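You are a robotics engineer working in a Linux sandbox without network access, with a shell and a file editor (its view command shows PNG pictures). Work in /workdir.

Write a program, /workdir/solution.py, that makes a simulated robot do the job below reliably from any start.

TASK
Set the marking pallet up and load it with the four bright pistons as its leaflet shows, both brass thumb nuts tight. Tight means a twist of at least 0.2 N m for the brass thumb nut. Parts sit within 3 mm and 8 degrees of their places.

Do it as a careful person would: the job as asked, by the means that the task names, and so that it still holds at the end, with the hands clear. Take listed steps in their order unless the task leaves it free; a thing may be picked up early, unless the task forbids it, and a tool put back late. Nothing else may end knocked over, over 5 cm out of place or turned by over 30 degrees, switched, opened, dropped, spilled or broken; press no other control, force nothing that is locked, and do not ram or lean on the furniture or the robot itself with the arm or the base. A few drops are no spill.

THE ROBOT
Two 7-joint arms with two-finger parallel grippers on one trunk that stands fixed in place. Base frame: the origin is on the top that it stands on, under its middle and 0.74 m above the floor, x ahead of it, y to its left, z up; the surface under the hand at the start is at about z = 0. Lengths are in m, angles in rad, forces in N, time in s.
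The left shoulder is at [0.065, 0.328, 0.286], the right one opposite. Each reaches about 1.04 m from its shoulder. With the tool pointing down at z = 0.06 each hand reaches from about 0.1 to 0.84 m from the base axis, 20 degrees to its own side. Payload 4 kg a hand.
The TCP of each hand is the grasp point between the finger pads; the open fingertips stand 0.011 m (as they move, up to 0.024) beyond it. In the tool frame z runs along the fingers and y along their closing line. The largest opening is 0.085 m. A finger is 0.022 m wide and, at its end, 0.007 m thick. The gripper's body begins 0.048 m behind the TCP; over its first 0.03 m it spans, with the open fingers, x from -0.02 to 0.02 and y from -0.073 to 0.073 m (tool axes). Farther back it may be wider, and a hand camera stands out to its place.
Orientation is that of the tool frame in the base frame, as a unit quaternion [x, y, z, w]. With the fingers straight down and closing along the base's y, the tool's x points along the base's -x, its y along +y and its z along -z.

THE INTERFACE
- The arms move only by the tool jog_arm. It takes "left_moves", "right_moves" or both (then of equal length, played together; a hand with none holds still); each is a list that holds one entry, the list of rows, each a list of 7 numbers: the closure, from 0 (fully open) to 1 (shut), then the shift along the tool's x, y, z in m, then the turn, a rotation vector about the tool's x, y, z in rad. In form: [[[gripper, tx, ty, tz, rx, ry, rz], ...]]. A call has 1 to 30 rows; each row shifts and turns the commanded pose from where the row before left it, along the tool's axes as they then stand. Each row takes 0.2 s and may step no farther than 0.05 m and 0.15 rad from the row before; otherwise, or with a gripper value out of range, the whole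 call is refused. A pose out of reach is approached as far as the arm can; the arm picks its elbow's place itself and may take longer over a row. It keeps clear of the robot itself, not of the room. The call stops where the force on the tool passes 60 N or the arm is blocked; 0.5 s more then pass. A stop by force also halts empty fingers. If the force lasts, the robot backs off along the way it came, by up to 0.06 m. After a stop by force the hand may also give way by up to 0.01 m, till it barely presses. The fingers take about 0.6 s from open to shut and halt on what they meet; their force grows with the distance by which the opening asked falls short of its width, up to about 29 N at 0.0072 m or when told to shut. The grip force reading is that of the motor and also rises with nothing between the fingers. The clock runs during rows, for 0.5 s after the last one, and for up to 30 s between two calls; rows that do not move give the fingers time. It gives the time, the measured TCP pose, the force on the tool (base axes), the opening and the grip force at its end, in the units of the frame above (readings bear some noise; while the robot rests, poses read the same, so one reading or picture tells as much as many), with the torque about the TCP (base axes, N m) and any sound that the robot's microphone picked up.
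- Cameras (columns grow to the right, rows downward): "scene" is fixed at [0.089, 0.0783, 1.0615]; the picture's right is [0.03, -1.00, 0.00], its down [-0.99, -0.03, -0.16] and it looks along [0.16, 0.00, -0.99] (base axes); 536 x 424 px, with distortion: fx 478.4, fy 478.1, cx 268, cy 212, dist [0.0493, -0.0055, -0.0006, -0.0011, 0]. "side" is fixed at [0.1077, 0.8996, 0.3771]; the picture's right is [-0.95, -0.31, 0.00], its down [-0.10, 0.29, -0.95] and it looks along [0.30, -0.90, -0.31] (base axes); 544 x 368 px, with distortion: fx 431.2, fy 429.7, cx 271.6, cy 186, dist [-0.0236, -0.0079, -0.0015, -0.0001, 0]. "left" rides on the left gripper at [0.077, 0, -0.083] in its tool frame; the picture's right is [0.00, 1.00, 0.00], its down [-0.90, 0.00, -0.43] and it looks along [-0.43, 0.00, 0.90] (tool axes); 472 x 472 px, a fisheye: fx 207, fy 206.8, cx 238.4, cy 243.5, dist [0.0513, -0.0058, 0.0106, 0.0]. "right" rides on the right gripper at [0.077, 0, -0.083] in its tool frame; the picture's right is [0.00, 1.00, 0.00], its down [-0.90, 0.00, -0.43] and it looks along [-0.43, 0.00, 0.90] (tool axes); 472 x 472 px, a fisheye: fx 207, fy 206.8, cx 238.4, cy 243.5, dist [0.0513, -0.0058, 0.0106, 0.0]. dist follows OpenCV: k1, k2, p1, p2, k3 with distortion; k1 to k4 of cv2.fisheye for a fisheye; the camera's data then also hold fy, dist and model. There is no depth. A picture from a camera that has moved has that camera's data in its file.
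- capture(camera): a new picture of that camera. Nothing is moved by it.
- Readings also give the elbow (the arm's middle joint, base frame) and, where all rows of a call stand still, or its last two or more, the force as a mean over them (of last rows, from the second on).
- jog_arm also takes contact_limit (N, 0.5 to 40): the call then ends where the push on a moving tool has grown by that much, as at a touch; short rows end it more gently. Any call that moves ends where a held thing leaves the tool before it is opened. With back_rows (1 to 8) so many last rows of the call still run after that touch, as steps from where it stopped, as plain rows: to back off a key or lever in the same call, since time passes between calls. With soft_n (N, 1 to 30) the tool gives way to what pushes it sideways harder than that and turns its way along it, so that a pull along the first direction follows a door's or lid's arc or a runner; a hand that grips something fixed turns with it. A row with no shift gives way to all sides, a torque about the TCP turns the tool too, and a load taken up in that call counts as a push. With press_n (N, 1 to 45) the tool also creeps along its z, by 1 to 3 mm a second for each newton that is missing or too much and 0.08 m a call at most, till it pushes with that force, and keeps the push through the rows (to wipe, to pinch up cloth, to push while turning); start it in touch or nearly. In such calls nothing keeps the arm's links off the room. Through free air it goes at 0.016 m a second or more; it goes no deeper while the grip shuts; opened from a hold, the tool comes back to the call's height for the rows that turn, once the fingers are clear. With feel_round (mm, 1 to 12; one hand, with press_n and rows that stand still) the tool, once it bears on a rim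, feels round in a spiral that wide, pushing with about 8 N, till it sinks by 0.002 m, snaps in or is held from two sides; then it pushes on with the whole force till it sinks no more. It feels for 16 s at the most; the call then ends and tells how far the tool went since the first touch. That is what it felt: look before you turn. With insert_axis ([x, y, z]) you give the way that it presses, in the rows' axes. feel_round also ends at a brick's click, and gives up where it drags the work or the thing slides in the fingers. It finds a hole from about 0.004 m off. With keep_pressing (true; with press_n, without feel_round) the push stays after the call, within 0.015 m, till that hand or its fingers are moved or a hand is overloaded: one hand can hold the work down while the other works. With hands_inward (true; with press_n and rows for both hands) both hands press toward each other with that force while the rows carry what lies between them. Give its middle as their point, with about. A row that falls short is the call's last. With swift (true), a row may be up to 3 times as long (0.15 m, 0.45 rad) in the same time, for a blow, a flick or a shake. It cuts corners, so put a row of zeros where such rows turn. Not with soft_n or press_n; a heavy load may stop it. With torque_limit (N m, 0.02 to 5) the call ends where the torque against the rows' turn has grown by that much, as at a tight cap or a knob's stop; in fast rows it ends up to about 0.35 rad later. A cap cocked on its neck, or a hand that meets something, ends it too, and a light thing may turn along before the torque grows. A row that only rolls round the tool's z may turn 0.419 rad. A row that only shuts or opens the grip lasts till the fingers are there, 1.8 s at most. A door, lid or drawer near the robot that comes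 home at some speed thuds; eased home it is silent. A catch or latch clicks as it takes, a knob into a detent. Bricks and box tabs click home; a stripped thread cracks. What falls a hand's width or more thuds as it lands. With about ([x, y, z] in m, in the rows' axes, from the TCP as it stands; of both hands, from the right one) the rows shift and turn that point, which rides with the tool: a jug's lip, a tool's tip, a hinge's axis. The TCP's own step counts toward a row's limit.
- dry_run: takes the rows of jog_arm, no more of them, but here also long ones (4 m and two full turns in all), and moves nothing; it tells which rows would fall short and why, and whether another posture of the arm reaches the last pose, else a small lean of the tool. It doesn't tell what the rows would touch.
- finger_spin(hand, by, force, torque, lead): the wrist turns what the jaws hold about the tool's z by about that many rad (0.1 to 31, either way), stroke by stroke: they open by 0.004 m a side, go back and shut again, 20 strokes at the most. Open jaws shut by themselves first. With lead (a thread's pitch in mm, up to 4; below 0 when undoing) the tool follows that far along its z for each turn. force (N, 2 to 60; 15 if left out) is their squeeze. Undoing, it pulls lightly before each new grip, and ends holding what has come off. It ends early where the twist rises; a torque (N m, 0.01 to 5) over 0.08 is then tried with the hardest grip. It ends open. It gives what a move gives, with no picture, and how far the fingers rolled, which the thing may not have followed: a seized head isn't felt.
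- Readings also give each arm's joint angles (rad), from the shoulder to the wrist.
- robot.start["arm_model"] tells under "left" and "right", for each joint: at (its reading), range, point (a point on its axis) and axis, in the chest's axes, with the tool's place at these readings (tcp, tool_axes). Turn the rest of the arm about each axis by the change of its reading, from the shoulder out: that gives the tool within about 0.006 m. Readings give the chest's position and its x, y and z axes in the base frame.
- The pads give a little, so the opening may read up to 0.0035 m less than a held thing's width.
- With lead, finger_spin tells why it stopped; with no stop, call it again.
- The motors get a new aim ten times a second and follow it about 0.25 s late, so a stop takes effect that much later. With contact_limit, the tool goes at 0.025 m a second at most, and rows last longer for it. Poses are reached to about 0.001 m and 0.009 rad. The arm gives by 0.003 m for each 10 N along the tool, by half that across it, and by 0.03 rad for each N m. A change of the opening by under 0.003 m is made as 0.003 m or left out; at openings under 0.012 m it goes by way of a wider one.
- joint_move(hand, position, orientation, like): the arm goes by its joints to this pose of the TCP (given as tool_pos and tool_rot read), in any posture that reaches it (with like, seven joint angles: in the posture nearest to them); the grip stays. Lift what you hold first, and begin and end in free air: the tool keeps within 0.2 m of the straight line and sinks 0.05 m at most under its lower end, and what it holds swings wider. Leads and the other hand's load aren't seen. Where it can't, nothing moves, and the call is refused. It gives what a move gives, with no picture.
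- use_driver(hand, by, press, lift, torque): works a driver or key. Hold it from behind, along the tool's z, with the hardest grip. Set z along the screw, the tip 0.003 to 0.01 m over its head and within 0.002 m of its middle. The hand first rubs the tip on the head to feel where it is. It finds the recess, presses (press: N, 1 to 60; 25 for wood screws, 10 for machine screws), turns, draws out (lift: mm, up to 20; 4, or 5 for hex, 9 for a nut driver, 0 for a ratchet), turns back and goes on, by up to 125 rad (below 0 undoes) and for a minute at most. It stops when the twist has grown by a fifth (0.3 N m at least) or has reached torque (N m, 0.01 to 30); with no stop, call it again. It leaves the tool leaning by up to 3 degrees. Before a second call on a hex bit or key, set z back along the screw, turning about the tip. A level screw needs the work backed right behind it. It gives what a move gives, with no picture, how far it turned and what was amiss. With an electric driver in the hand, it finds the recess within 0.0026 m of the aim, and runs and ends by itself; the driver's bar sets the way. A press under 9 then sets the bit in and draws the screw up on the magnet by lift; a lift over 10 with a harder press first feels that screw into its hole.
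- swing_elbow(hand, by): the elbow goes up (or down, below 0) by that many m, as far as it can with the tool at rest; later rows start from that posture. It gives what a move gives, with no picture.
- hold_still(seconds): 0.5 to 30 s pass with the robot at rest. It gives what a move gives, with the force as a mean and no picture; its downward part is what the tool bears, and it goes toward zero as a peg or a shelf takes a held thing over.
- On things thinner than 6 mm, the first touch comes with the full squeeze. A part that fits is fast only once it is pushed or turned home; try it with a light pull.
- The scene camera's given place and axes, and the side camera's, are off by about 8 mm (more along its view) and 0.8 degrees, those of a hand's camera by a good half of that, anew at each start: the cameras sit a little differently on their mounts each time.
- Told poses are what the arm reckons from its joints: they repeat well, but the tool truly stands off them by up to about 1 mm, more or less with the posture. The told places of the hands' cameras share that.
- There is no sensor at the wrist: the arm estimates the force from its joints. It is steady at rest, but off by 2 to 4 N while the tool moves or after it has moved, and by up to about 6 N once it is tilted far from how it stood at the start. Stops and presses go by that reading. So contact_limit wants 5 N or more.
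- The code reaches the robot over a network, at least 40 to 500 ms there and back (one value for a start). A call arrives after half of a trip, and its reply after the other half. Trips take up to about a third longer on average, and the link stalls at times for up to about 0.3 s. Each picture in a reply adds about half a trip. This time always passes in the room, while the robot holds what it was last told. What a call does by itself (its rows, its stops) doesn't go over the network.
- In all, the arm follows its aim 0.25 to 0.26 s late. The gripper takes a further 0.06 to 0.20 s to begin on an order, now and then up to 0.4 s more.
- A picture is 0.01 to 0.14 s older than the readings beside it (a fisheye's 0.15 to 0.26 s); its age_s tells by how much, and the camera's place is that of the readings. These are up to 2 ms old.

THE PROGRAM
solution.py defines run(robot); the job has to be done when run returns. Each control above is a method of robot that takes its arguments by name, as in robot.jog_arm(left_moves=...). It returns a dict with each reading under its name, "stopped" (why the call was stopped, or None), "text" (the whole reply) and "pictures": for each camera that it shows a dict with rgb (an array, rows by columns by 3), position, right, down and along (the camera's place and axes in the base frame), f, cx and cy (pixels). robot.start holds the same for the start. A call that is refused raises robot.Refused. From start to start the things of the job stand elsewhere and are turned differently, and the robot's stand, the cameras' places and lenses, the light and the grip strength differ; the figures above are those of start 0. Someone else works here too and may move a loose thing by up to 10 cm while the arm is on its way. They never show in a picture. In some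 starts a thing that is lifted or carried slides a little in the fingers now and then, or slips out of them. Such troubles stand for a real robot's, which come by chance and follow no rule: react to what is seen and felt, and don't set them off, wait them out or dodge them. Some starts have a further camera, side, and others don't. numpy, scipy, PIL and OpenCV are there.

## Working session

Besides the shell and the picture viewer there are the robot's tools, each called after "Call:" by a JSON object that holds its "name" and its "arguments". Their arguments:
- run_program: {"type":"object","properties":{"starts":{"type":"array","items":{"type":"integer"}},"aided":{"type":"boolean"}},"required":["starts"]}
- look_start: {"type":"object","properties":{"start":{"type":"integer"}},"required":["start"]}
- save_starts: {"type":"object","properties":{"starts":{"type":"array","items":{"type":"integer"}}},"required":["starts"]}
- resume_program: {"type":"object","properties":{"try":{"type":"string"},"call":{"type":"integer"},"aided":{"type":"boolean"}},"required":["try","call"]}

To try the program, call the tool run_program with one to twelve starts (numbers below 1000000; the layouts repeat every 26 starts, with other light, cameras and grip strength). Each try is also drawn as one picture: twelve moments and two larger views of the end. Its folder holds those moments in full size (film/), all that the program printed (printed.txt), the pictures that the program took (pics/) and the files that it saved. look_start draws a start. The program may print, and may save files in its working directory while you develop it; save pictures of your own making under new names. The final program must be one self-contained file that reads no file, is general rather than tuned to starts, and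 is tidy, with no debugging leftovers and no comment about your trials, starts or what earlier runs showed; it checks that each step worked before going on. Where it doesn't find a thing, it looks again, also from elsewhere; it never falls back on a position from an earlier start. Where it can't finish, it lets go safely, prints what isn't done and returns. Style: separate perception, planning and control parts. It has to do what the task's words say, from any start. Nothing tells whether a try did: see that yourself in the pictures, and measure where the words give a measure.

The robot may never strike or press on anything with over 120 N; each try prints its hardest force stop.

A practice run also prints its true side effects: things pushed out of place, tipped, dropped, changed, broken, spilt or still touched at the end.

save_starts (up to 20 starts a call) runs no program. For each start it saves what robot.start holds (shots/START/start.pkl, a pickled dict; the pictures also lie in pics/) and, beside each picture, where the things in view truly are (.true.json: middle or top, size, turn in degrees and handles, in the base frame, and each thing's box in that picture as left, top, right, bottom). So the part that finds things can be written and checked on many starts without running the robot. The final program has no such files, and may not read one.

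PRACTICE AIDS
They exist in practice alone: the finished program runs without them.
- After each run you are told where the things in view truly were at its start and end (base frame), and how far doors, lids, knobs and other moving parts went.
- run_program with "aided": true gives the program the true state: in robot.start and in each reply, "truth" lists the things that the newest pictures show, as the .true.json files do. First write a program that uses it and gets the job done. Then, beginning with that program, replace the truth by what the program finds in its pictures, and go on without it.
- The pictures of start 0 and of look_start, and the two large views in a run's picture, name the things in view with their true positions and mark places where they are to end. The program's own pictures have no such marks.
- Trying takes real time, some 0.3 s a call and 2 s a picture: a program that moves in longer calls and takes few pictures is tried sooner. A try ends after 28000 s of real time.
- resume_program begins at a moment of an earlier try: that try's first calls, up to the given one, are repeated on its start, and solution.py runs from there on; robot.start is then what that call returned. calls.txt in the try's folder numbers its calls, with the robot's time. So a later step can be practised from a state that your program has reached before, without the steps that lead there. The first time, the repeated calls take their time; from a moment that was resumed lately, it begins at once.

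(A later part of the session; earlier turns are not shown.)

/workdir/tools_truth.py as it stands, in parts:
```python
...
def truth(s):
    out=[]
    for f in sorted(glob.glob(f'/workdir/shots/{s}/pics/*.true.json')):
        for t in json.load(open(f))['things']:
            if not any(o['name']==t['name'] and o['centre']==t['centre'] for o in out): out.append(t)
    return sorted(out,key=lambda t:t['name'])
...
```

```bash
cd /workdir; ls -la . src dev tmp runs; cat src/00_head.py src/10_geometry.py src/20_chain.py src/40_camera.py
```

```text
.:
total 56
drwxr-xr-x  9 agent agent  4096 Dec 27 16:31 .
drwxr-xr-x 22 root  root   4096 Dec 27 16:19 ..
drwxr-xr-x  2 agent agent  4096 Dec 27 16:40 dev
drwxr-xr-x  2 agent agent  4096 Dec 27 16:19 pics
drwxr-xr-x  8 agent agent  4096 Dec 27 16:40 runs
drwxr-xr-x 28 agent agent  4096 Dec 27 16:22 shots
-rw-r--r--  1 agent agent 11902 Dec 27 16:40 solution.py
drwxr-xr-x  2 agent agent  4096 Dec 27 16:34 src
drwxr-xr-x  3 agent agent  4096 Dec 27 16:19 start0
drwxr-xr-x  2 agent agent  4096 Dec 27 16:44 tmp
-rw-r--r--  1 agent agent   405 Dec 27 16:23 tools_truth.py

dev:
total 44
drwxr-xr-x 2 agent agent 4096 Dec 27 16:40 .
drwxr-xr-x 9 agent agent 4096 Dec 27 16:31 ..
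-rw-r--r-- 1 agent agent 3494 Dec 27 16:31 arm0.py
-rw-r--r-- 1 agent agent 2318 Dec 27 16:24 base.py
-rw-r--r-- 1 agent agent  719 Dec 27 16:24 e1.py
-rw-r--r-- 1 agent agent 1723 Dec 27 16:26 e2.py
-rw-r--r-- 1 agent agent 1902 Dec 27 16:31 e3.py
-rw-r--r-- 1 agent agent 2049 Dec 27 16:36 e4.py
-rw-r--r-- 1 agent agent  198 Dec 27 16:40 e5.py
-rw-r--r-- 1 agent agent 1992 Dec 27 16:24 mot.py
-rw-r--r-- 1 agent agent 1067 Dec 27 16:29 view.py

runs:
total 32
drwxr-xr-x 8 agent agent 4096 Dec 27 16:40 .
drwxr-xr-x 9 agent agent 4096 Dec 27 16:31 ..
drwxr-xr-x 3 agent agent 4096 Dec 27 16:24 003_start19
drwxr-xr-x 4 agent agent 4096 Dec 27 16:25 004_start0
drwxr-xr-x 4 agent agent 4096 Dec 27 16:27 005_start0
drwxr-xr-x 4 agent agent 4096 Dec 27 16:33 006_start0
drwxr-xr-x 4 agent agent 4096 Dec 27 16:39 007_start10
drwxr-xr-x 4 agent agent 4096 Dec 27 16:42 008_start10

src:
total 28
drwxr-xr-x 2 agent agent 4096 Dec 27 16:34 .
drwxr-xr-x 9 agent agent 4096 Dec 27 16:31 ..
-rw-r--r-- 1 agent agent  475 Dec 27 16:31 00_head.py
-rw-r--r-- 1 agent agent 3111 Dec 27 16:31 10_geometry.py
-rw-r--r-- 1 agent agent 4624 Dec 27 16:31 20_chain.py
-rw-r--r-- 1 agent agent 3751 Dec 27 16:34 40_camera.py

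tmp:
total 27240
drwxr-xr-x 2 agent agent    4096 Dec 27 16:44 .
drwxr-xr-x 9 agent agent    4096 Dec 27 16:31 ..
-rw-r--r-- 1 agent agent  592560 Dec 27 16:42 a.png
-rw-r--r-- 1 agent agent    3740 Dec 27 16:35 cal.py
-rw-r--r-- 1 agent agent    1067 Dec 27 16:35 cal2.py
-rw-r--r-- 1 agent agent    2354 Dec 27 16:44 col.py
-rw-r--r-- 1 agent agent     820 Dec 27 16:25 leaf.py
-rw-r--r-- 1 agent agent 1369334 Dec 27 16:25 leaf00.png
-rw-r--r-- 1 agent agent 1368271 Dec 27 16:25 leaf02.png
-rw-r--r-- 1 agent agent 1316033 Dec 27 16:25 leaf10.png
-rw-r--r-- 1 agent agent 1331429 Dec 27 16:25 leaf12.png
-rw-r--r-- 1 agent agent 1182952 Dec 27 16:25 leaf20.png
-rw-r--r-- 1 agent agent 1293469 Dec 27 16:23 left.png
-rw-r--r-- 1 agent agent 2867464 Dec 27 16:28 m.png
-rw-r--r-- 1 agent agent 2799599 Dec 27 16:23 m0.png
-rw-r--r-- 1 agent agent 2885608 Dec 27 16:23 m12.png
-rw-r--r-- 1 agent agent 2815690 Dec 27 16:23 m18.png
-rw-r--r-- 1 agent agent  949764 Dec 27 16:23 m24.png
-rw-r--r-- 1 agent agent 2851089 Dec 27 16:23 m6.png
-rw-r--r-- 1 agent agent 1349790 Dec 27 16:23 right.png
-rw-r--r-- 1 agent agent     702 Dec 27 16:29 room.py
-rw-r--r-- 1 agent agent    1652 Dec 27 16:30 room2.py
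-rw-r--r-- 1 agent agent 1377383 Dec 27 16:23 scene.png
-rw-r--r-- 1 agent agent 1472119 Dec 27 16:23 side.png
"""Sets the marking pallet up and loads it as its leaflet shows.

The leaflet's order: spigots, index pins, pistons, key, spacer sleeves, mask plate, thumb nuts.
The file has four layers: models of the robot and the parts, perception, planning and control.
"""

import itertools
import math
from dataclasses import dataclass, field

import cv2
import numpy as np
from scipy import ndimage
from scipy.optimize import least_squares
from scipy.spatial.transform import Rotation
# ======================================================================================
# Geometry
# ======================================================================================

MM = 0.001
X, Y, Z = np.eye(3)
TOOL_DOWN = np.diag([-1.0, 1.0, -1.0])


def unit(v):
    v = np.asarray(v, float)
    return v / np.maximum(np.linalg.norm(v, axis=-1, keepdims=True), 1e-12)


def norm(v):
    return np.linalg.norm(v, axis=-1)


def wrap(angle, period=2 * np.pi):
    return (angle + period / 2) % period - period / 2


def turn(axis, angle):
    """Rotation matrices about one unit axis by any array of angles."""
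    k = np.array([[0, -axis[2], axis[1]], [axis[2], 0, -axis[0]], [-axis[1], axis[0], 0.0]])
    angle = np.asarray(angle, float)[..., None, None]
    return np.eye(3) + np.sin(angle) * k + (1 - np.cos(angle)) * (k @ k)


def rotation(rotvec):
    return Rotation.from_rotvec(rotvec).as_matrix()


def rotvec(matrix):
    return Rotation.from_matrix(matrix).as_rotvec()


def pose(position=(0, 0, 0), matrix=None):
    """Homogeneous transforms; arrays of positions or matrices give arrays of them."""
    position = np.asarray(position, float)
    matrix = np.eye(3) if matrix is None else np.asarray(matrix, float)
    out = np.zeros(np.broadcast_shapes(position.shape[:-1], matrix.shape[:-2]) + (4, 4))
    out[..., :3, :3], out[..., :3, 3], out[..., 3, 3] = matrix, position, 1
    return out


def flat_pose(x, y, z, yaw=0.0):
    return pose((x, y, z), turn(Z, yaw))


def inverse(frame):
    back = np.swapaxes(frame[..., :3, :3], -1, -2)
    return pose(-np.einsum("...ij,...j->...i", back, frame[..., :3, 3]), back)


def apply(frame, points):
    """Points (n, 3) carried by one transform or by each of an array of them."""
    points = np.asarray(points, float)
    if frame.ndim == 2:
        return points @ frame[:3, :3].T + frame[:3, 3]
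    return points @ np.swapaxes(frame[..., :3, :3], -1, -2) + frame[..., None, :3, 3]


def shifted(frame, offset):
    out = frame.copy()
    out[..., :3, 3] += offset
    return out


def turned(frame, matrix, about):
    """A pose after a rotation, given in base axes, about a point."""
    about = np.asarray(about, float)
    return pose(about - matrix @ about, matrix) @ frame


def between(a, b, share):
    """Poses on the straight way from a to b."""
    share = np.asarray(share, float)[..., None]
    spin = rotation(share * rotvec(a[:3, :3].T @ b[:3, :3]))
    return pose(a[:3, 3] + share * (b[:3, 3] - a[:3, 3]), a[:3, :3] @ spin)


def gap(a, b):
    """Distance and angle between two poses."""
    return norm(a[:3, 3] - b[:3, 3]), norm(rotvec(a[:3, :3].T @ b[:3, :3]))


def yaw_of(frame):
    return math.atan2(frame[1, 0] - frame[0, 1], frame[0, 0] + frame[1, 1])


def tilt_of(frame):
    return np.arccos(np.clip(frame[..., 2, 2], -1, 1))


def swing(a, b):
    """The shortest rotation that takes direction a to direction b."""
    axis = np.cross(a, b)
    if norm(axis) < 1e-9:
        axis = np.cross(a, X if abs(a[0]) < 0.9 else Y) * 1e-9
    return turn(unit(axis), math.atan2(norm(axis), float(np.dot(a, b))))
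# ======================================================================================
# Model of the robot
# ======================================================================================


class Chain:
    """Kinematics of one seven-joint arm, for whole arrays of postures at once."""

    def __init__(self, model, chest):
        points = np.array(model["point"] + [model["tcp"]], float)
        axes = unit(model["axis"])
        tool = np.array(model["tool_axes"], float).T
        for i in range(6, -1, -1):
            back = turn(axes[i], -model["at"][i])
            points[i + 1:] = (points[i + 1:] - points[i]) @ back.T + points[i]
            axes[i + 1:] = axes[i + 1:] @ back.T
            tool = back @ tool
        points += chest
        self.points, self.axes = points[:7], np.round(axes)
        self.home = pose(points[7], np.round(tool))
        self.low, self.high = np.array(model["range"], float).T
        self.sense = self.axes.sum(axis=1)
        self.shoulder = np.array([*points[0, :2], points[1, 2]])
        self.upper, self.fore, self.hand = np.diff(points[[1, 3, 5, 7], 2])

    def links(self, q):
        frame, out = np.eye(4), []
        for i in range(7):
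            spin = turn(self.axes[i], q[..., i])
            frame = frame @ pose(self.points[i] - spin @ self.points[i], spin)
            out.append(frame)
        return out

    def tool(self, q):
        return self.links(q)[-1] @ self.home

    def joints(self, q):
        """Shoulder, elbow and wrist centres and the tool's pose."""
        links = self.links(q)
        places = [apply(links[i], [[*self.shoulder[:2], self.points[i, 2]]])[..., 0, :]
                  for i in (1, 3, 5)]
        return (*places, links[-1] @ self.home)

    def refine(self, q, goal, rounds=5):
        """The least change of posture that brings the tool to its goal, and what is left over."""
        for i in range(rounds + 1):
            links = self.links(q)
            tool = links[-1] @ self.home
            spin = 0.5 * np.cross(tool[..., :3, :3], goal[..., :3, :3], axis=-2).sum(axis=-1)
            miss = np.concatenate([goal[..., :3, 3] - tool[..., :3, 3], 0.3 * spin], axis=-1)
            if i == rounds:
                return q, norm(miss)
            columns = []
            for link, axis, point in zip(links, self.axes, self.points):
                axis = link[..., :3, :3] @ axis
                lever = tool[..., :3, 3] - link[..., :3, :3] @ point - link[..., :3, 3]
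                columns.append(np.concatenate([np.cross(axis, lever), 0.3 * axis], axis=-1))
            jacobian = np.stack(columns, axis=-1)
            back = np.swapaxes(jacobian, -1, -2)
            step = back @ np.linalg.solve(jacobian @ back + 2e-5 * np.eye(6), miss[..., None])
            q = q + np.clip(step[..., 0], -0.3, 0.3)

    def solve(self, goal, swivel):
        """Postures with the elbow swivelled out of the upright plane, and whether they exist."""
        reach = goal[..., :3, 3] - self.hand * goal[..., :3, 2] - self.shoulder
        span, along = norm(reach), unit(reach)
        aside = unit(np.cross(Z, along))
        up = np.cross(along, aside)
        cosine = (self.upper ** 2 + span ** 2 - self.fore ** 2) / (2 * self.upper * span)
        lift = np.arccos(np.clip(cosine, -1, 0.9999))[..., None]
        swivel = np.asarray(swivel, float)[..., None]
        upper = along * np.cos(lift) + np.sin(lift) * (up * np.cos(swivel) + aside * np.sin(swivel))
        fore = unit(reach - self.upper * upper)
        lean = np.where(np.sum(upper * along * [1, 1, 0], axis=-1) < 0, -1.0, 1.0)
        a1, a2 = self._polar(upper, lean)
        frame = turn(Z, a1) @ turn(Y, a2)
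        a3, a4 = self._polar(np.einsum("...ji,...j->...i", frame, fore), 1.0)
        frame = frame @ turn(Z, a3) @ turn(Y, a4)
        rest = np.swapaxes(frame, -1, -2) @ goal[..., :3, :3] @ self.home[:3, :3].T
        a5, a6 = self._polar(rest[..., 2], np.where(rest[..., 0, 2] < 0, -1.0, 1.0))
        rest = np.swapaxes(turn(Z, a5) @ turn(Y, a6), -1, -2) @ rest
        a7 = np.arctan2(rest[..., 1, 0], rest[..., 0, 0])
        q = np.stack([a1, a2, a3, a4, a5, a6, a7], axis=-1) * self.sense
        q, miss = self.refine(q, goal, 2)
        q = wrap(q)
        return q, (miss < 1.5 * MM) & (cosine < 1)

    @staticmethod
    def _polar(direction, sign):
        x, y, z = np.moveaxis(direction, -1, 0)
        return np.arctan2(sign * y, sign * x), sign * np.arccos(np.clip(z, -1, 1))

    def slack(self, q):
        """How far each joint is from its nearer limit."""
        return np.minimum(q - self.low, self.high - q)
# ======================================================================================
# Perception: cameras and colours
# ======================================================================================


class View:
    """One picture with its camera's place and lens."""

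    def __init__(self, picture):
        self.rgb = np.asarray(picture["rgb"], np.float32)
        left, _, right = np.linalg.svd(
            np.array([picture["right"], picture["down"], picture["along"]], float).T)
        self.told = pose(picture["position"], left @ right)
        self.frame = self.told
        self.focal = np.array([picture["f"], picture.get("fy", picture["f"])], float)
        self.centre = np.array([picture["cx"], picture["cy"]], float)
        self.dist = np.zeros(5)
        self.dist[:len(picture.get("dist", []))] = picture.get("dist", [])
        self.fisheye = picture.get("model") == "fisheye"
        self.valid = np.ones(self.rgb.shape[:2], np.float32)
        if self.fisheye:
            rows, columns = np.indices(self.valid.shape)
            radius = np.hypot(columns - self.centre[0], rows - self.centre[1])
            self.valid[radius > min(self.valid.shape) / 2 + 3] = 0
        self.layers = {}

    @property
    def eye(self):
        return self.frame[:3, 3]

    def lens(self, local):
        """Pixels of points that are given in the camera's axes."""
        x, y, z = np.moveaxis(local, -1, 0)
        k = self.dist
        if self.fisheye:
            radius = np.hypot(x, y) + 1e-12
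            angle = np.arctan2(radius, z)
            t = angle * angle
            scale = angle * (1 + t * (k[0] + t * (k[1] + t * (k[2] + t * k[3])))) / radius
            a, b = x * scale, y * scale
        else:
            z = np.maximum(z, 1e-3)
            x, y = np.clip(x / z, -1.5, 1.5), np.clip(y / z, -1.5, 1.5)
            t = x * x + y * y
            scale = 1 + t * (k[0] + t * (k[1] + t * k[4]))
            a = x * scale + 2 * k[2] * x * y + k[3] * (t + 2 * x * x)
            b = y * scale + k[2] * (t + 2 * y * y) + 2 * k[3] * x * y
        return np.stack([a, b], axis=-1) * self.focal + self.centre

    def project(self, points):
        return self.lens((np.asarray(points, float) - self.eye) @ self.frame[:3, :3])

    def rays(self, pixels):
        seen = (np.asarray(pixels, float) - self.centre) / self.focal
        guess = seen.copy()
        for _ in range(12):
            if self.fisheye:
                angle = norm(guess)[..., None]
                local = np.concatenate([unit(guess) * np.sin(angle), np.cos(angle)], axis=-1)
            else:
                local = unit(np.concatenate([guess, np.ones_like(guess[..., :1])], axis=-1))
            guess = guess + 0.7 * (seen - (self.lens(local) - self.centre) / self.focal)
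        return local @ self.frame[:3, :3].T

    def on_level(self, pixels, height):
        """Where the rays of these pixels meet a level plane."""
        rays = self.rays(pixels)
        return self.eye + rays * ((height - self.eye[2]) / np.minimum(rays[..., 2:], -1e-3))

    def pixel_size(self, point):
        return norm(np.asarray(point) - self.eye) / self.focal[0]

    @staticmethod
    def sample(image, pixels, method=cv2.INTER_LINEAR):
        pixels = np.asarray(pixels, np.float32)
        flat = pixels.reshape(-1, 2)
        width = min(len(flat), 4096)
        padded = np.resize(flat, (-(-len(flat) // width), width, 2))
        values = cv2.remap(image, padded, None, method, borderMode=cv2.BORDER_CONSTANT)
        values = values.reshape((-1,) + image.shape[2:])[:len(flat)]
        return values.reshape(pixels.shape[:-1] + image.shape[2:])

    def sees(self, points):
        return self.sample(self.valid, self.project(points)) > 0.99
```

```bash
cd /workdir; cat dev/arm0.py dev/base.py dev/view.py tools_truth.py; cat tmp/cal.py
```

```text
import pickle
np.set_printoptions(precision=4, suppress=True, linewidth=200)
class Arm:
    def __init__(s, robot, side):
        s.robot, s.side, s.grip = robot, side, 0.0
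        s.ch = Chain(robot.start['arm_model'][side], robot.start['chest position'])
        s.take(robot.start); s.aim = s.T.copy()
    def take(s, r):
        s.last = r
        s.T = pose(r[s.side + '_tool_pos'], Rotation.from_quat(r[s.side + '_tool_rot']).as_matrix())
        s.q = np.array(r[s.side + '_joint angles']); s.F = np.array(r[s.side + '_ft_force']); s.op = r[s.side + '_opening']
    def extra(s, r):
        keys = ('time', 'left_', 'right_', 'chest', 'right joints', 'left joints')
        return ' | '.join(l for l in r['text'].split('\n') if not l.startswith(keys))
    def report(s, what, G, r):
        print(s.side, what, G[:3, 3], 'err', np.round((s.T[:3, 3] - G[:3, 3])*1000, 1), np.round(rotvec(s.T[:3, :3] @ G[:3, :3].T), 3), 'F', s.F, 'op', s.op, 't', r['time'], s.extra(r))
    def go(s, G=None, grip=None, step=0.045, rot=0.14, hold=0, **kw):
        G = s.aim if G is None else G
        if grip is not None: s.grip = grip
        d, a = gap(s.aim, G); n = max(1, int(math.ceil(max(d/step, a/rot))))
        W = between(s.aim, G, np.linspace(0, 1, n + 1)); D = inverse(W[:-1]) @ W[1:]
        rows = [[s.grip, *x[:3, 3], *rotvec(x[:3, :3])] for x in D] + [[s.grip, 0, 0, 0, 0, 0, 0]]*hold
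        qp = s.q.copy()
        for w in between(s.T, G, np.linspace(0, 1, 4*n + 1))[1:]: qp, _ = s.ch.refine(qp, w, 2)
        for i in range(0, len(rows), 30):
            r = s.robot.jog_arm(**{s.side + '_moves': [[[float(v) for v in w] for w in rows[i:i+30]]]}, **kw)
            s.take(r)
            if r['stopped']: break
        d, a = gap(s.T, G)
        s.aim = s.T.copy() if r['stopped'] or d > 0.004 or a > 0.04 else G.copy()
        s.report('go', G, r)
        if np.abs(s.q - qp).max() > 0.03: print('    q', s.q, 'pred', np.round(qp, 3))
        return r
    def jump(s, G, swivel=None):
        sw = np.radians(np.arange(-50, 51, 10)) if swivel is None else np.array([swivel])
        q, ok = s.ch.solve(np.broadcast_to(G, (len(sw), 4, 4)), sw)
        cost = sw**2 + 0.2*q[:, 4]**2 + 100*(~ok) + 100*(s.ch.slack(q).min(1) < 0.05)
        i = int(np.argmin(cost))
        if cost[i] > 50: print('NO IK', G[:3, 3], q[i]); return None
        try:
            r = s.robot.joint_move(hand=s.side, position=G[:3, 3].tolist(), orientation=Rotation.from_matrix(G[:3, :3]).as_quat().tolist(), like=q[i].tolist())
        except s.robot.Refused as e:
            print('REFUSED', e); return None
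        s.take(r); s.aim = G.copy() if gap(s.T, G)[0] < 0.004 else s.T.copy()
        s.report('jump', G, r)
        if np.abs(s.q - q[i]).max() > 0.03: print('    q', s.q, 'asked', np.round(q[i], 3))
        return r
    def look(s, name, cam=None):
        cam = cam or s.side
        p = s.robot.capture(camera=cam)['pictures'][cam]
        pickle.dump(dict(pic=p, T=s.T, q=s.q, op=s.op, r={k: v for k, v in s.last.items() if k != 'pictures'}), open(name + '.pkl', 'wb'))
CAMT = np.array([0.077, 0, -0.083])
def tool(p, yaw=0, pitch=0): return pose(p, turn(Z, math.radians(yaw)) @ turn(Y, -math.radians(pitch)) @ TOOL_DOWN)
def vpose(target, dist, yaw, pitch, off=0.0):
    R = tool((0, 0, 0), yaw, pitch)[:3, :3]
    return pose(np.array(target) - R @ np.array([math.sin(off), 0, math.cos(off)])*dist - R @ CAMT, R)
def view(a, name, *args):
    if a.jump(vpose(*args)): a.go(); a.look(name)
import math, time, pickle
import numpy as np, cv2
from scipy.spatial.transform import Rotation as Rot

class Cam:
    def __init__(s, p):
        s.rgb = np.asarray(p['rgb'])
        s.pos = np.array(p['position'], float)
        R = np.array([p['right'], p['down'], p['along']], float).T
        u, _, vt = np.linalg.svd(R); s.R = u @ vt
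        s.K = np.array([[p['f'], 0, p['cx']], [0, p.get('fy', p['f']), p['cy']], [0, 0, 1.]])
        s.dist = np.array(p.get('dist', [0]*5), float)
        s.fish = p.get('model') == 'fisheye'
    def project(s, P):
        P = np.asarray(P, float); c = (P - s.pos) @ s.R
        x, y, z = c[..., 0], c[..., 1], c[..., 2]
        if s.fish:
            r = np.hypot(x, y) + 1e-12; t = np.arctan2(r, z); t2 = t*t; k = s.dist
            d = t*(1 + t2*(k[0] + t2*(k[1] + t2*(k[2] + t2*k[3]))))/r
            a, b = x*d, y*d
        else:
            z = np.maximum(z, 1e-6); x = x/z; y = y/z; r2 = x*x + y*y; k1, k2, p1, p2, k3 = s.dist
            g = 1 + r2*(k1 + r2*(k2 + r2*k3))
            a = x*g + 2*p1*x*y + p2*(r2 + 2*x*x); b = y*g + p1*(r2 + 2*y*y) + 2*p2*x*y
        return np.stack([a*s.K[0, 0] + s.K[0, 2], b*s.K[1, 1] + s.K[1, 2]], -1)
    def rays(s, uv):
        uv = np.asarray(uv, float); sh = uv.shape[:-1]; uv = uv.reshape(-1, 2)
        if s.fish:
            a = (uv - s.K[:2, 2])/[s.K[0, 0], s.K[1, 1]]; d = np.linalg.norm(a, axis=1) + 1e-12; t = d.copy(); k = s.dist
            for _ in range(12):
                t2 = t*t; t = d/(1 + t2*(k[0] + t2*(k[1] + t2*(k[2] + t2*k[3]))))
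            c = np.c_[a*(np.sin(t)/d)[:, None], np.cos(t)]
        else:
            a = cv2.undistortPoints(uv[:, None], s.K, s.dist)[:, 0]; c = np.c_[a, np.ones(len(a))]; c /= np.linalg.norm(c, axis=1)[:, None]
        return (c @ s.R.T).reshape(sh + (3,))
    def on_plane(s, uv, z):
        d = s.rays(uv); return s.pos + d*((z - s.pos[2])/d[..., 2])[..., None]

def tri(cams, uvs):
    A = np.zeros((3, 3)); b = np.zeros(3)
    for c, uv in zip(cams, uvs):
        d = c.rays(uv); M = np.eye(3) - np.outer(d, d); A += M; b += M @ c.pos
    return np.linalg.solve(A, b)

DOWN = np.diag([-1., 1, -1])
def Rz(a): return Rot.from_rotvec([0, 0, a]).as_matrix()
def Ry(a): return Rot.from_rotvec([0, a, 0]).as_matrix()
def Rx(a): return Rot.from_rotvec([a, 0, 0]).as_matrix()
import sys; sys.path.insert(0,'/workdir/dev')
from base import *
def load(f): return Cam(pickle.load(open(f,'rb'))['pic'])
def top(C,c,z,half,n=600,yaw=0):
    g=np.linspace(-half,half,n); U,V=np.meshgrid(g,g)
    ex=np.array([np.cos(yaw),np.sin(yaw),0]); ey=np.array([-np.sin(yaw),np.cos(yaw),0])
    P=np.array([c[0],c[1],z])+U[...,None]*ex-V[...,None]*ey
    uv=C.project(P).astype(np.float32)
    return cv2.remap(C.rgb,uv[...,0],uv[...,1],cv2.INTER_CUBIC)[...,::-1].copy()
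def persp(C,c,half,n=500,up=(0,0,1),gamma=1):
    c=np.array(c,float); d=c-C.pos; d/=np.linalg.norm(d); r=np.cross(d,up); r/=np.linalg.norm(r); dn=np.cross(d,r)
    g=np.linspace(-half,half,n); U,V=np.meshgrid(g,g)
    uv=C.project(c+U[...,None]*r+V[...,None]*dn).astype(np.float32)
    im=cv2.remap(C.rgb,uv[...,0],uv[...,1],cv2.INTER_CUBIC)[...,::-1].copy()
    return (255*(im/255.)**gamma).astype(np.uint8)
def grid(ims,cols):
    ims=list(ims)
    while len(ims)%cols: ims.append(np.zeros_like(ims[0]))
    return np.vstack([np.hstack(ims[i:i+cols]) for i in range(0,len(ims),cols)])
import json,pickle,glob,numpy as np
def truth(s):
    out=[]
    for f in sorted(glob.glob(f'/workdir/shots/{s}/pics/*.true.json')):
        for t in json.load(open(f))['things']:
            if not any(o['name']==t['name'] and o['centre']==t['centre'] for o in out): out.append(t)
    return sorted(out,key=lambda t:t['name'])
def start(s): return pickle.load(open(f'/workdir/shots/{s}/start.pkl','rb'))
import sys,pickle,glob
exec(open('src/00_head.py').read()); exec(open('src/10_geometry.py').read()); exec(open('src/40_camera.py').read())
np.set_printoptions(precision=3,suppress=True,linewidth=200)
def circle(c,r,n=40):
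    a=np.linspace(0,2*np.pi,n,endpoint=False); d=np.c_[np.cos(a),np.sin(a),0*a]
    return np.array(c)+r*d, np.cross(Z,d)
def model(g):
    s,h,ro,ri,rp,hx,hy,rb,rr,dz=g*MM
    P=[];T=[];I=[]
    for sx,sy in itertools.product((-1,1),(-1,1)):
        for k,(c,r,n) in enumerate([((sx*s,sy*s,dz),ro,48),((sx*s,sy*s,dz),ri,32),((sx*s,sy*h,0),rp,12),((sx*s,sy*s,0),rb if sx*sy>0 else rr,20)]):
            p,t=circle(c,r,n);P.append(p);T.append(t);I+= [k]*n
    for sg in (-1,1):
        u=np.linspace(-.8,.6,20)
        P.append(np.c_[u*.1,0*u+sg*hy,0*u]);T.append(np.tile(X,(20,1)))
        P.append(np.c_[0*u+sg*hx,-u*.1,0*u]);T.append(np.tile(Y,(20,1))); I+=[4]*40
    return np.vstack(P),np.vstack(T),np.array(I)
def search(v,P,T,L):
    uv=v.project(P); t=unit(v.project(P+T*1e-4)-uv); n=t[:,::-1]*[1,-1]
    o=np.arange(-L-1,L+1.01,.25)
    pr=sum(v.sample(v.rgb,uv[:,None]+o[:,None]*n[:,None]+k*t[:,None],cv2.INTER_CUBIC) for k in(-.7,0,.7))/3
    g=norm(pr[:,4:]-pr[:,:-4]); o=o[2:-2]
    i=np.argmax((g*np.exp(-.5*(o/L)**2))[:,1:-1],1)+1; r=np.arange(len(P))
    for _ in range(2): i=np.clip(i+np.argmax(np.stack([g[r,i-1],g[r,i],g[r,i+1]],1),1)-1,1,len(o)-2)
    a,b,c=g[r,i-1],g[r,i],g[r,i+1]
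    d=o[i]+.25*np.clip(.5*(a-c)/(a-2*b+c-1e-6),-1,1)
    return uv+n*d[:,None],n,(b>12)&(v.sample(v.valid,uv)>.99)
def delta(x): return pose(x[:3]*MM,rotation(x[3:6]*.01))
if __name__=='__main__':
    files=sorted(glob.glob('runs/006_start0/palR_*.pkl'))+[f'runs/005_start0/palR_{i}.pkl' for i in range(9)]
    V=[View(pickle.load(open(f,'rb'))['pic']) for f in files]
    g=np.array([40,82,19,12.5,3.4,106,100,7.3,5.8,0.]); PT=flat_pose(.34,.066,.016,np.radians(-91.3))
    Ts=[]
    P,T,I=model(g)
    for v in V:
        F=PT.copy()
        R,G,B=np.moveaxis(v.rgb,-1,0); M=(((R-G)/(R+10)>.42)|((B-R)/(B+10)>.35)).astype(np.uint8)
        n_,lab,st,ce=cv2.connectedComponentsWithStats(ndimage.binary_fill_holes(M).astype(np.uint8))
        S=np.array([[a*.04,b*.04,0] for a in(-1,1) for b in(-1,1)])
        ce=ce[1:][st[1:,4]>100]
        tg=np.array([ce[np.argmin(norm(ce-u))] for u in v.project(apply(F,S))])
        r=least_squares(lambda x:np.r_[(v.project(apply(F@delta(x),S))-tg).ravel(),x*[0,0,0,1,1,0]],np.zeros(6)); F=F@delta(r.x)
        for L in (2,2,1.5):
            m=I<2 if L>3 else I<5
            q,n,ok=search(v,apply(F,P[m]),T[m]@F[:3,:3].T,L)
            f=lambda x:(((v.project(apply(F@delta(x),P[m]))-q)*n).sum(1))[ok]
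            r=least_squares(lambda x:np.r_[f(x),x*[0,0,1,1,1,0]*(3 if L>3 else 0)],np.zeros(6),loss='cauchy',f_scale=L/5); F=F@delta(r.x)
        Ts.append(F); v.m=(q,n,ok)
    for it in range(2):
        def f(x):
            gg=np.r_[40,x[:9]]; P,T,I=model(gg)
            return np.concatenate([(((v.project(apply(F@delta(x[9+6*i:]),P))-v.m[0])*v.m[1]).sum(1))[v.m[2]] for i,(v,F) in enumerate(zip(V,Ts))])
        r=least_squares(f,np.r_[g[1:],np.zeros(6*len(V))],loss='cauchy',f_scale=.2,max_nfev=8); g=np.r_[40,r.x[:9]]; Ts=[F@delta(r.x[9+6*i:]) for i,F in enumerate(Ts)]
        print(g,np.median(np.abs(r.fun)))
        P,T,I=model(g)
        for v,F in zip(V,Ts): v.m=search(v,apply(F,P),T@F[:3,:3].T,1.5)
    def f(x):
        E=delta(x); G=PT@delta(x[6:]); out=[]
        for v,F in zip(V,Ts):
            W=v.told@E@inverse(v.told)@F
            D=inverse(G)@W; out.append(np.r_[D[:3,3]*1000,rotvec(D[:3,:3])*100])
        return np.array(out)
    r=least_squares(lambda x:f(x).ravel(),np.zeros(12)); print(r.x, (PT@delta(r.x[6:]))[:3,3]*1000); print(f(r.x))
```

```bash
cd /workdir; ls start0/pics shots/0/pics runs/007_start10 | head -120; python -c "
from tools_truth import *
for t in truth(0): print(t)
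"; cat dev/e4.py
```

```text
runs/007_start10:
blue_held.pkl
blue_held2.pkl
blue_hover.pkl
blue_open.pkl
blue_side.pkl
blue_side2.pkl
blue_under.pkl
calls.txt
film
film.png
kit_0.pkl
kit_1.pkl
kit_2.pkl
kit_3.pkl
narrow_held.pkl
narrow_held2.pkl
narrow_hover.pkl
narrow_open.pkl
narrow_side.pkl
narrow_side2.pkl
narrow_under.pkl
palL_0.pkl
palL_1.pkl
palL_2.pkl
palL_3.pkl
pics
pin_held.pkl
pin_held2.pkl
pin_hover.pkl
pin_open.pkl
pin_side.pkl
pin_side2.pkl
pin_under.pkl
printed.txt
red_held.pkl
red_held2.pkl
red_hover.pkl
red_open.pkl
red_side.pkl
red_side2.pkl
red_under.pkl
sleeve_held.pkl
sleeve_held2.pkl
sleeve_hover.pkl
sleeve_open.pkl
sleeve_side.pkl
sleeve_side2.pkl
sleeve_under.pkl
solution.py
wide_held.pkl
wide_held2.pkl
wide_hover.pkl
wide_open.pkl
wide_side.pkl
wide_side2.pkl
wide_under.pkl

shots/0/pics:
000_left.json
000_left.png
000_left.true.json
000_right.json
000_right.png
000_right.true.json
000_scene.json
000_scene.png
000_scene.true.json
000_side.json
000_side.png
000_side.true.json

start0/pics:
000_left.json
000_left.png
000_right.json
000_right.png
000_scene.json
000_scene.png
000_side.json
000_side.png
{'name': 'blue spigot', 'centre': [0.179, 0.37, 0.017], 'size': [0.053, 0.078, 0.034], 'yaw': 161.0, 'tilt': 0, 'foot_top_z': [0.0, 0.034], 'box': [228, 54, 273, 81]}
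{'name': 'blue spigot', 'centre': [0.144, 0.119, 0.017], 'size': [0.053, 0.078, 0.034], 'yaw': -123.0, 'tilt': 0, 'foot_top_z': [0.0, 0.034], 'box': [99, 45, 138, 89]}
{'name': 'index pin', 'centre': [0.147, 0.205, 0.016], 'size': [0.014, 0.014, 0.032], 'yaw': 2.0, 'tilt': 0, 'foot_top_z': [0.0, 0.032], 'box': [152, 51, 167, 65]}
{'name': 'index pin', 'centre': [0.284, 0.438, 0.016], 'size': [0.014, 0.014, 0.032], 'yaw': -167.0, 'tilt': 0, 'foot_top_z': [0.0, 0.032], 'box': [283, 120, 293, 129]}
{'name': 'index pin', 'centre': [0.412, 0.431, 0.016], 'size': [0.014, 0.014, 0.032], 'yaw': 96.0, 'tilt': 0, 'foot_top_z': [0.0, 0.032], 'box': [276, 188, 285, 196]}
{'name': 'index pin', 'centre': [0.418, -0.143, 0.016], 'size': [0.014, 0.014, 0.032], 'yaw': -172.0, 'tilt': 0, 'foot_top_z': [0.0, 0.032], 'box': [41, 201, 52, 210]}
{'name': 'marking pallet', 'centre': [0.34, 0.066, 0.045], 'size': [0.212, 0.2, 0.09], 'yaw': -91.0, 'tilt': 0, 'foot_top_z': [0.0, 0.09], 'box': [44, 103, 164, 215]}
{'name': 'mask plate', 'centre': [0.493, -0.264, 0.013], 'size': [0.204, 0.144, 0.025], 'yaw': -175.0, 'tilt': 0, 'foot_top_z': [0.0, 0.025], 'box': [8, 189, 59, 262]}
{'name': 'narrow bright piston', 'centre': [0.166, -0.241, 0.02], 'size': [0.044, 0.044, 0.039], 'yaw': 120.0, 'tilt': 0, 'foot_top_z': [0.0, 0.039], 'box': [0, 99, 25, 132]}
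{'name': 'narrow bright piston', 'centre': [0.334, -0.127, 0.02], 'size': [0.044, 0.044, 0.039], 'yaw': 110.0, 'tilt': 0, 'foot_top_z': [0.0, 0.039], 'box': [29, 159, 56, 184]}
{'name': 'red spigot', 'centre': [0.485, 0.141, 0.018], 'size': [0.045, 0.074, 0.041], 'yaw': -174.0, 'tilt': 12, 'foot_top_z': [-0.01, 0.046], 'box': [127, 216, 160, 238]}
{'name': 'red spigot', 'centre': [0.31, 0.351, 0.031], 'size': [0.045, 0.074, 0.041], 'yaw': -1.0, 'tilt': 0, 'foot_top_z': [0.01, 0.051], 'box': [218, 124, 260, 150]}
{'name': 'spacer sleeve', 'centre': [0.423, 0.373, 0.046], 'size': [0.018, 0.017, 0.053], 'yaw': -91.0, 'tilt': 0, 'foot_top_z': [0.02, 0.073], 'box': [246, 192, 258, 209]}
{'name': 'spacer sleeve', 'centre': [0.422, 0.325, 0.046], 'size': [0.018, 0.017, 0.053], 'yaw': -91.0, 'tilt': 0, 'foot_top_z': [0.02, 0.073], 'box': [219, 192, 230, 207]}
{'name': 'wide bright piston', 'centre': [0.149, -0.011, 0.023], 'size': [0.052, 0.052, 0.046], 'yaw': 172.0, 'tilt': 0, 'foot_top_z': [0.0, 0.046], 'box': [42, 56, 93, 108]}
{'name': 'wide bright piston', 'centre': [0.209, -0.114, 0.023], 'size': [0.052, 0.052, 0.046], 'yaw': 11.0, 'tilt': 0, 'foot_top_z': [0.0, 0.046], 'box': [17, 96, 60, 141]}
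def run(robot):
    a = Arm(robot, 'right'); l = Arm(robot, 'left')
    P = [0.379, 0.355, 0.016]
    print(l.q)
    a.jump(tool([0.42, -0.1, 0.3], -60))
    l.jump(tool([0.42, 0.5, 0.25], -30))
    for k, args in enumerate([(0.22, -30, 0, -.1), (0.22, -120, 0, -.1), (0.22, 150, 0, -.1), (0.22, -100, 25, -.1)]):
        l.jump(vpose(P, *args)); l.look('palL_%d' % k)
    for k, args in enumerate([([0.46, 0.6, 0.03], 0.16, -90, 0, -.1), ([0.47, 0.6, 0.03], 0.16, -90, 35, 0), ([0.47, 0.62, 0.03], 0.17, -20, 30, -0.1), ([0.46, 0.56, 0.03], 0.15, -20, 20, -0.1)]):
        l.jump(vpose(*args)); l.look('kit_%d' % k)
    Rr = np.array([[0, 0, 1.], [1, 0, 0], [0, 1, 0]]).T
    a.jump(pose([0.40, 0.26, 0.24], Rr)); a.go(pose([0.40, 0.303, 0.193], Rr))
    cl = lambda w: max(0., 1 - w/0.0853)
    def show(name, p, yaw, w, dz=0.0):
        p = np.array(p)
        l.jump(tool(p + [0, 0, 0.07], yaw)); l.go(grip=cl(w + 0.025)); l.look(name + '_hover')
        l.go(tool(p, yaw), step=0.015); l.look(name + '_open')
        l.go(grip=1.0); l.go(tool(p + [0, 0, 0.08], yaw), step=0.02); l.look(name + '_held')
        l.go(tool([p[0], p[1], 0.2], yaw))
        l.jump(tool([0.40, 0.42, 0.31], -90)); l.go(tool([0.40, 0.305, 0.305 + dz], -90)); a.look(name + '_side'); l.look(name + '_held2')
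        l.go(tool([0.40, 0.33, 0.325], -90, 55)); a.look(name + '_under')
        l.go(tool([0.40, 0.33, 0.305 + dz], -90)); l.go(tool([0.40, 0.33, 0.305 + dz], -175)); a.look(name + '_side2')
        l.go(tool([0.40, 0.44, 0.31], -120))
        l.jump(tool([p[0], p[1], 0.2], yaw)); l.go(tool(p + [0, 0, 0.02], yaw)); l.go(tool(p, yaw), step=0.005, contact_limit=10)
        l.go(grip=cl(w + 0.025)); l.go(tool(p + [0, 0, 0.1], yaw))
    show('red', [0.325, 0.6605, 0.0635], 0, 0.012)
    show('blue', [0.1233, 0.6675, 0.0475], -60, 0.014)
    show('pin', [0.502, 0.720, 0.0415], 0, 0.014)
    show('sleeve', [0.438, 0.670, 0.0775], -90, 0.018, 0.01)
    show('narrow', [0.272, 0.136, 0.042], -104, 0.044)
    show('wide', [0.206, 0.029, 0.047], -105, 0.052)
```

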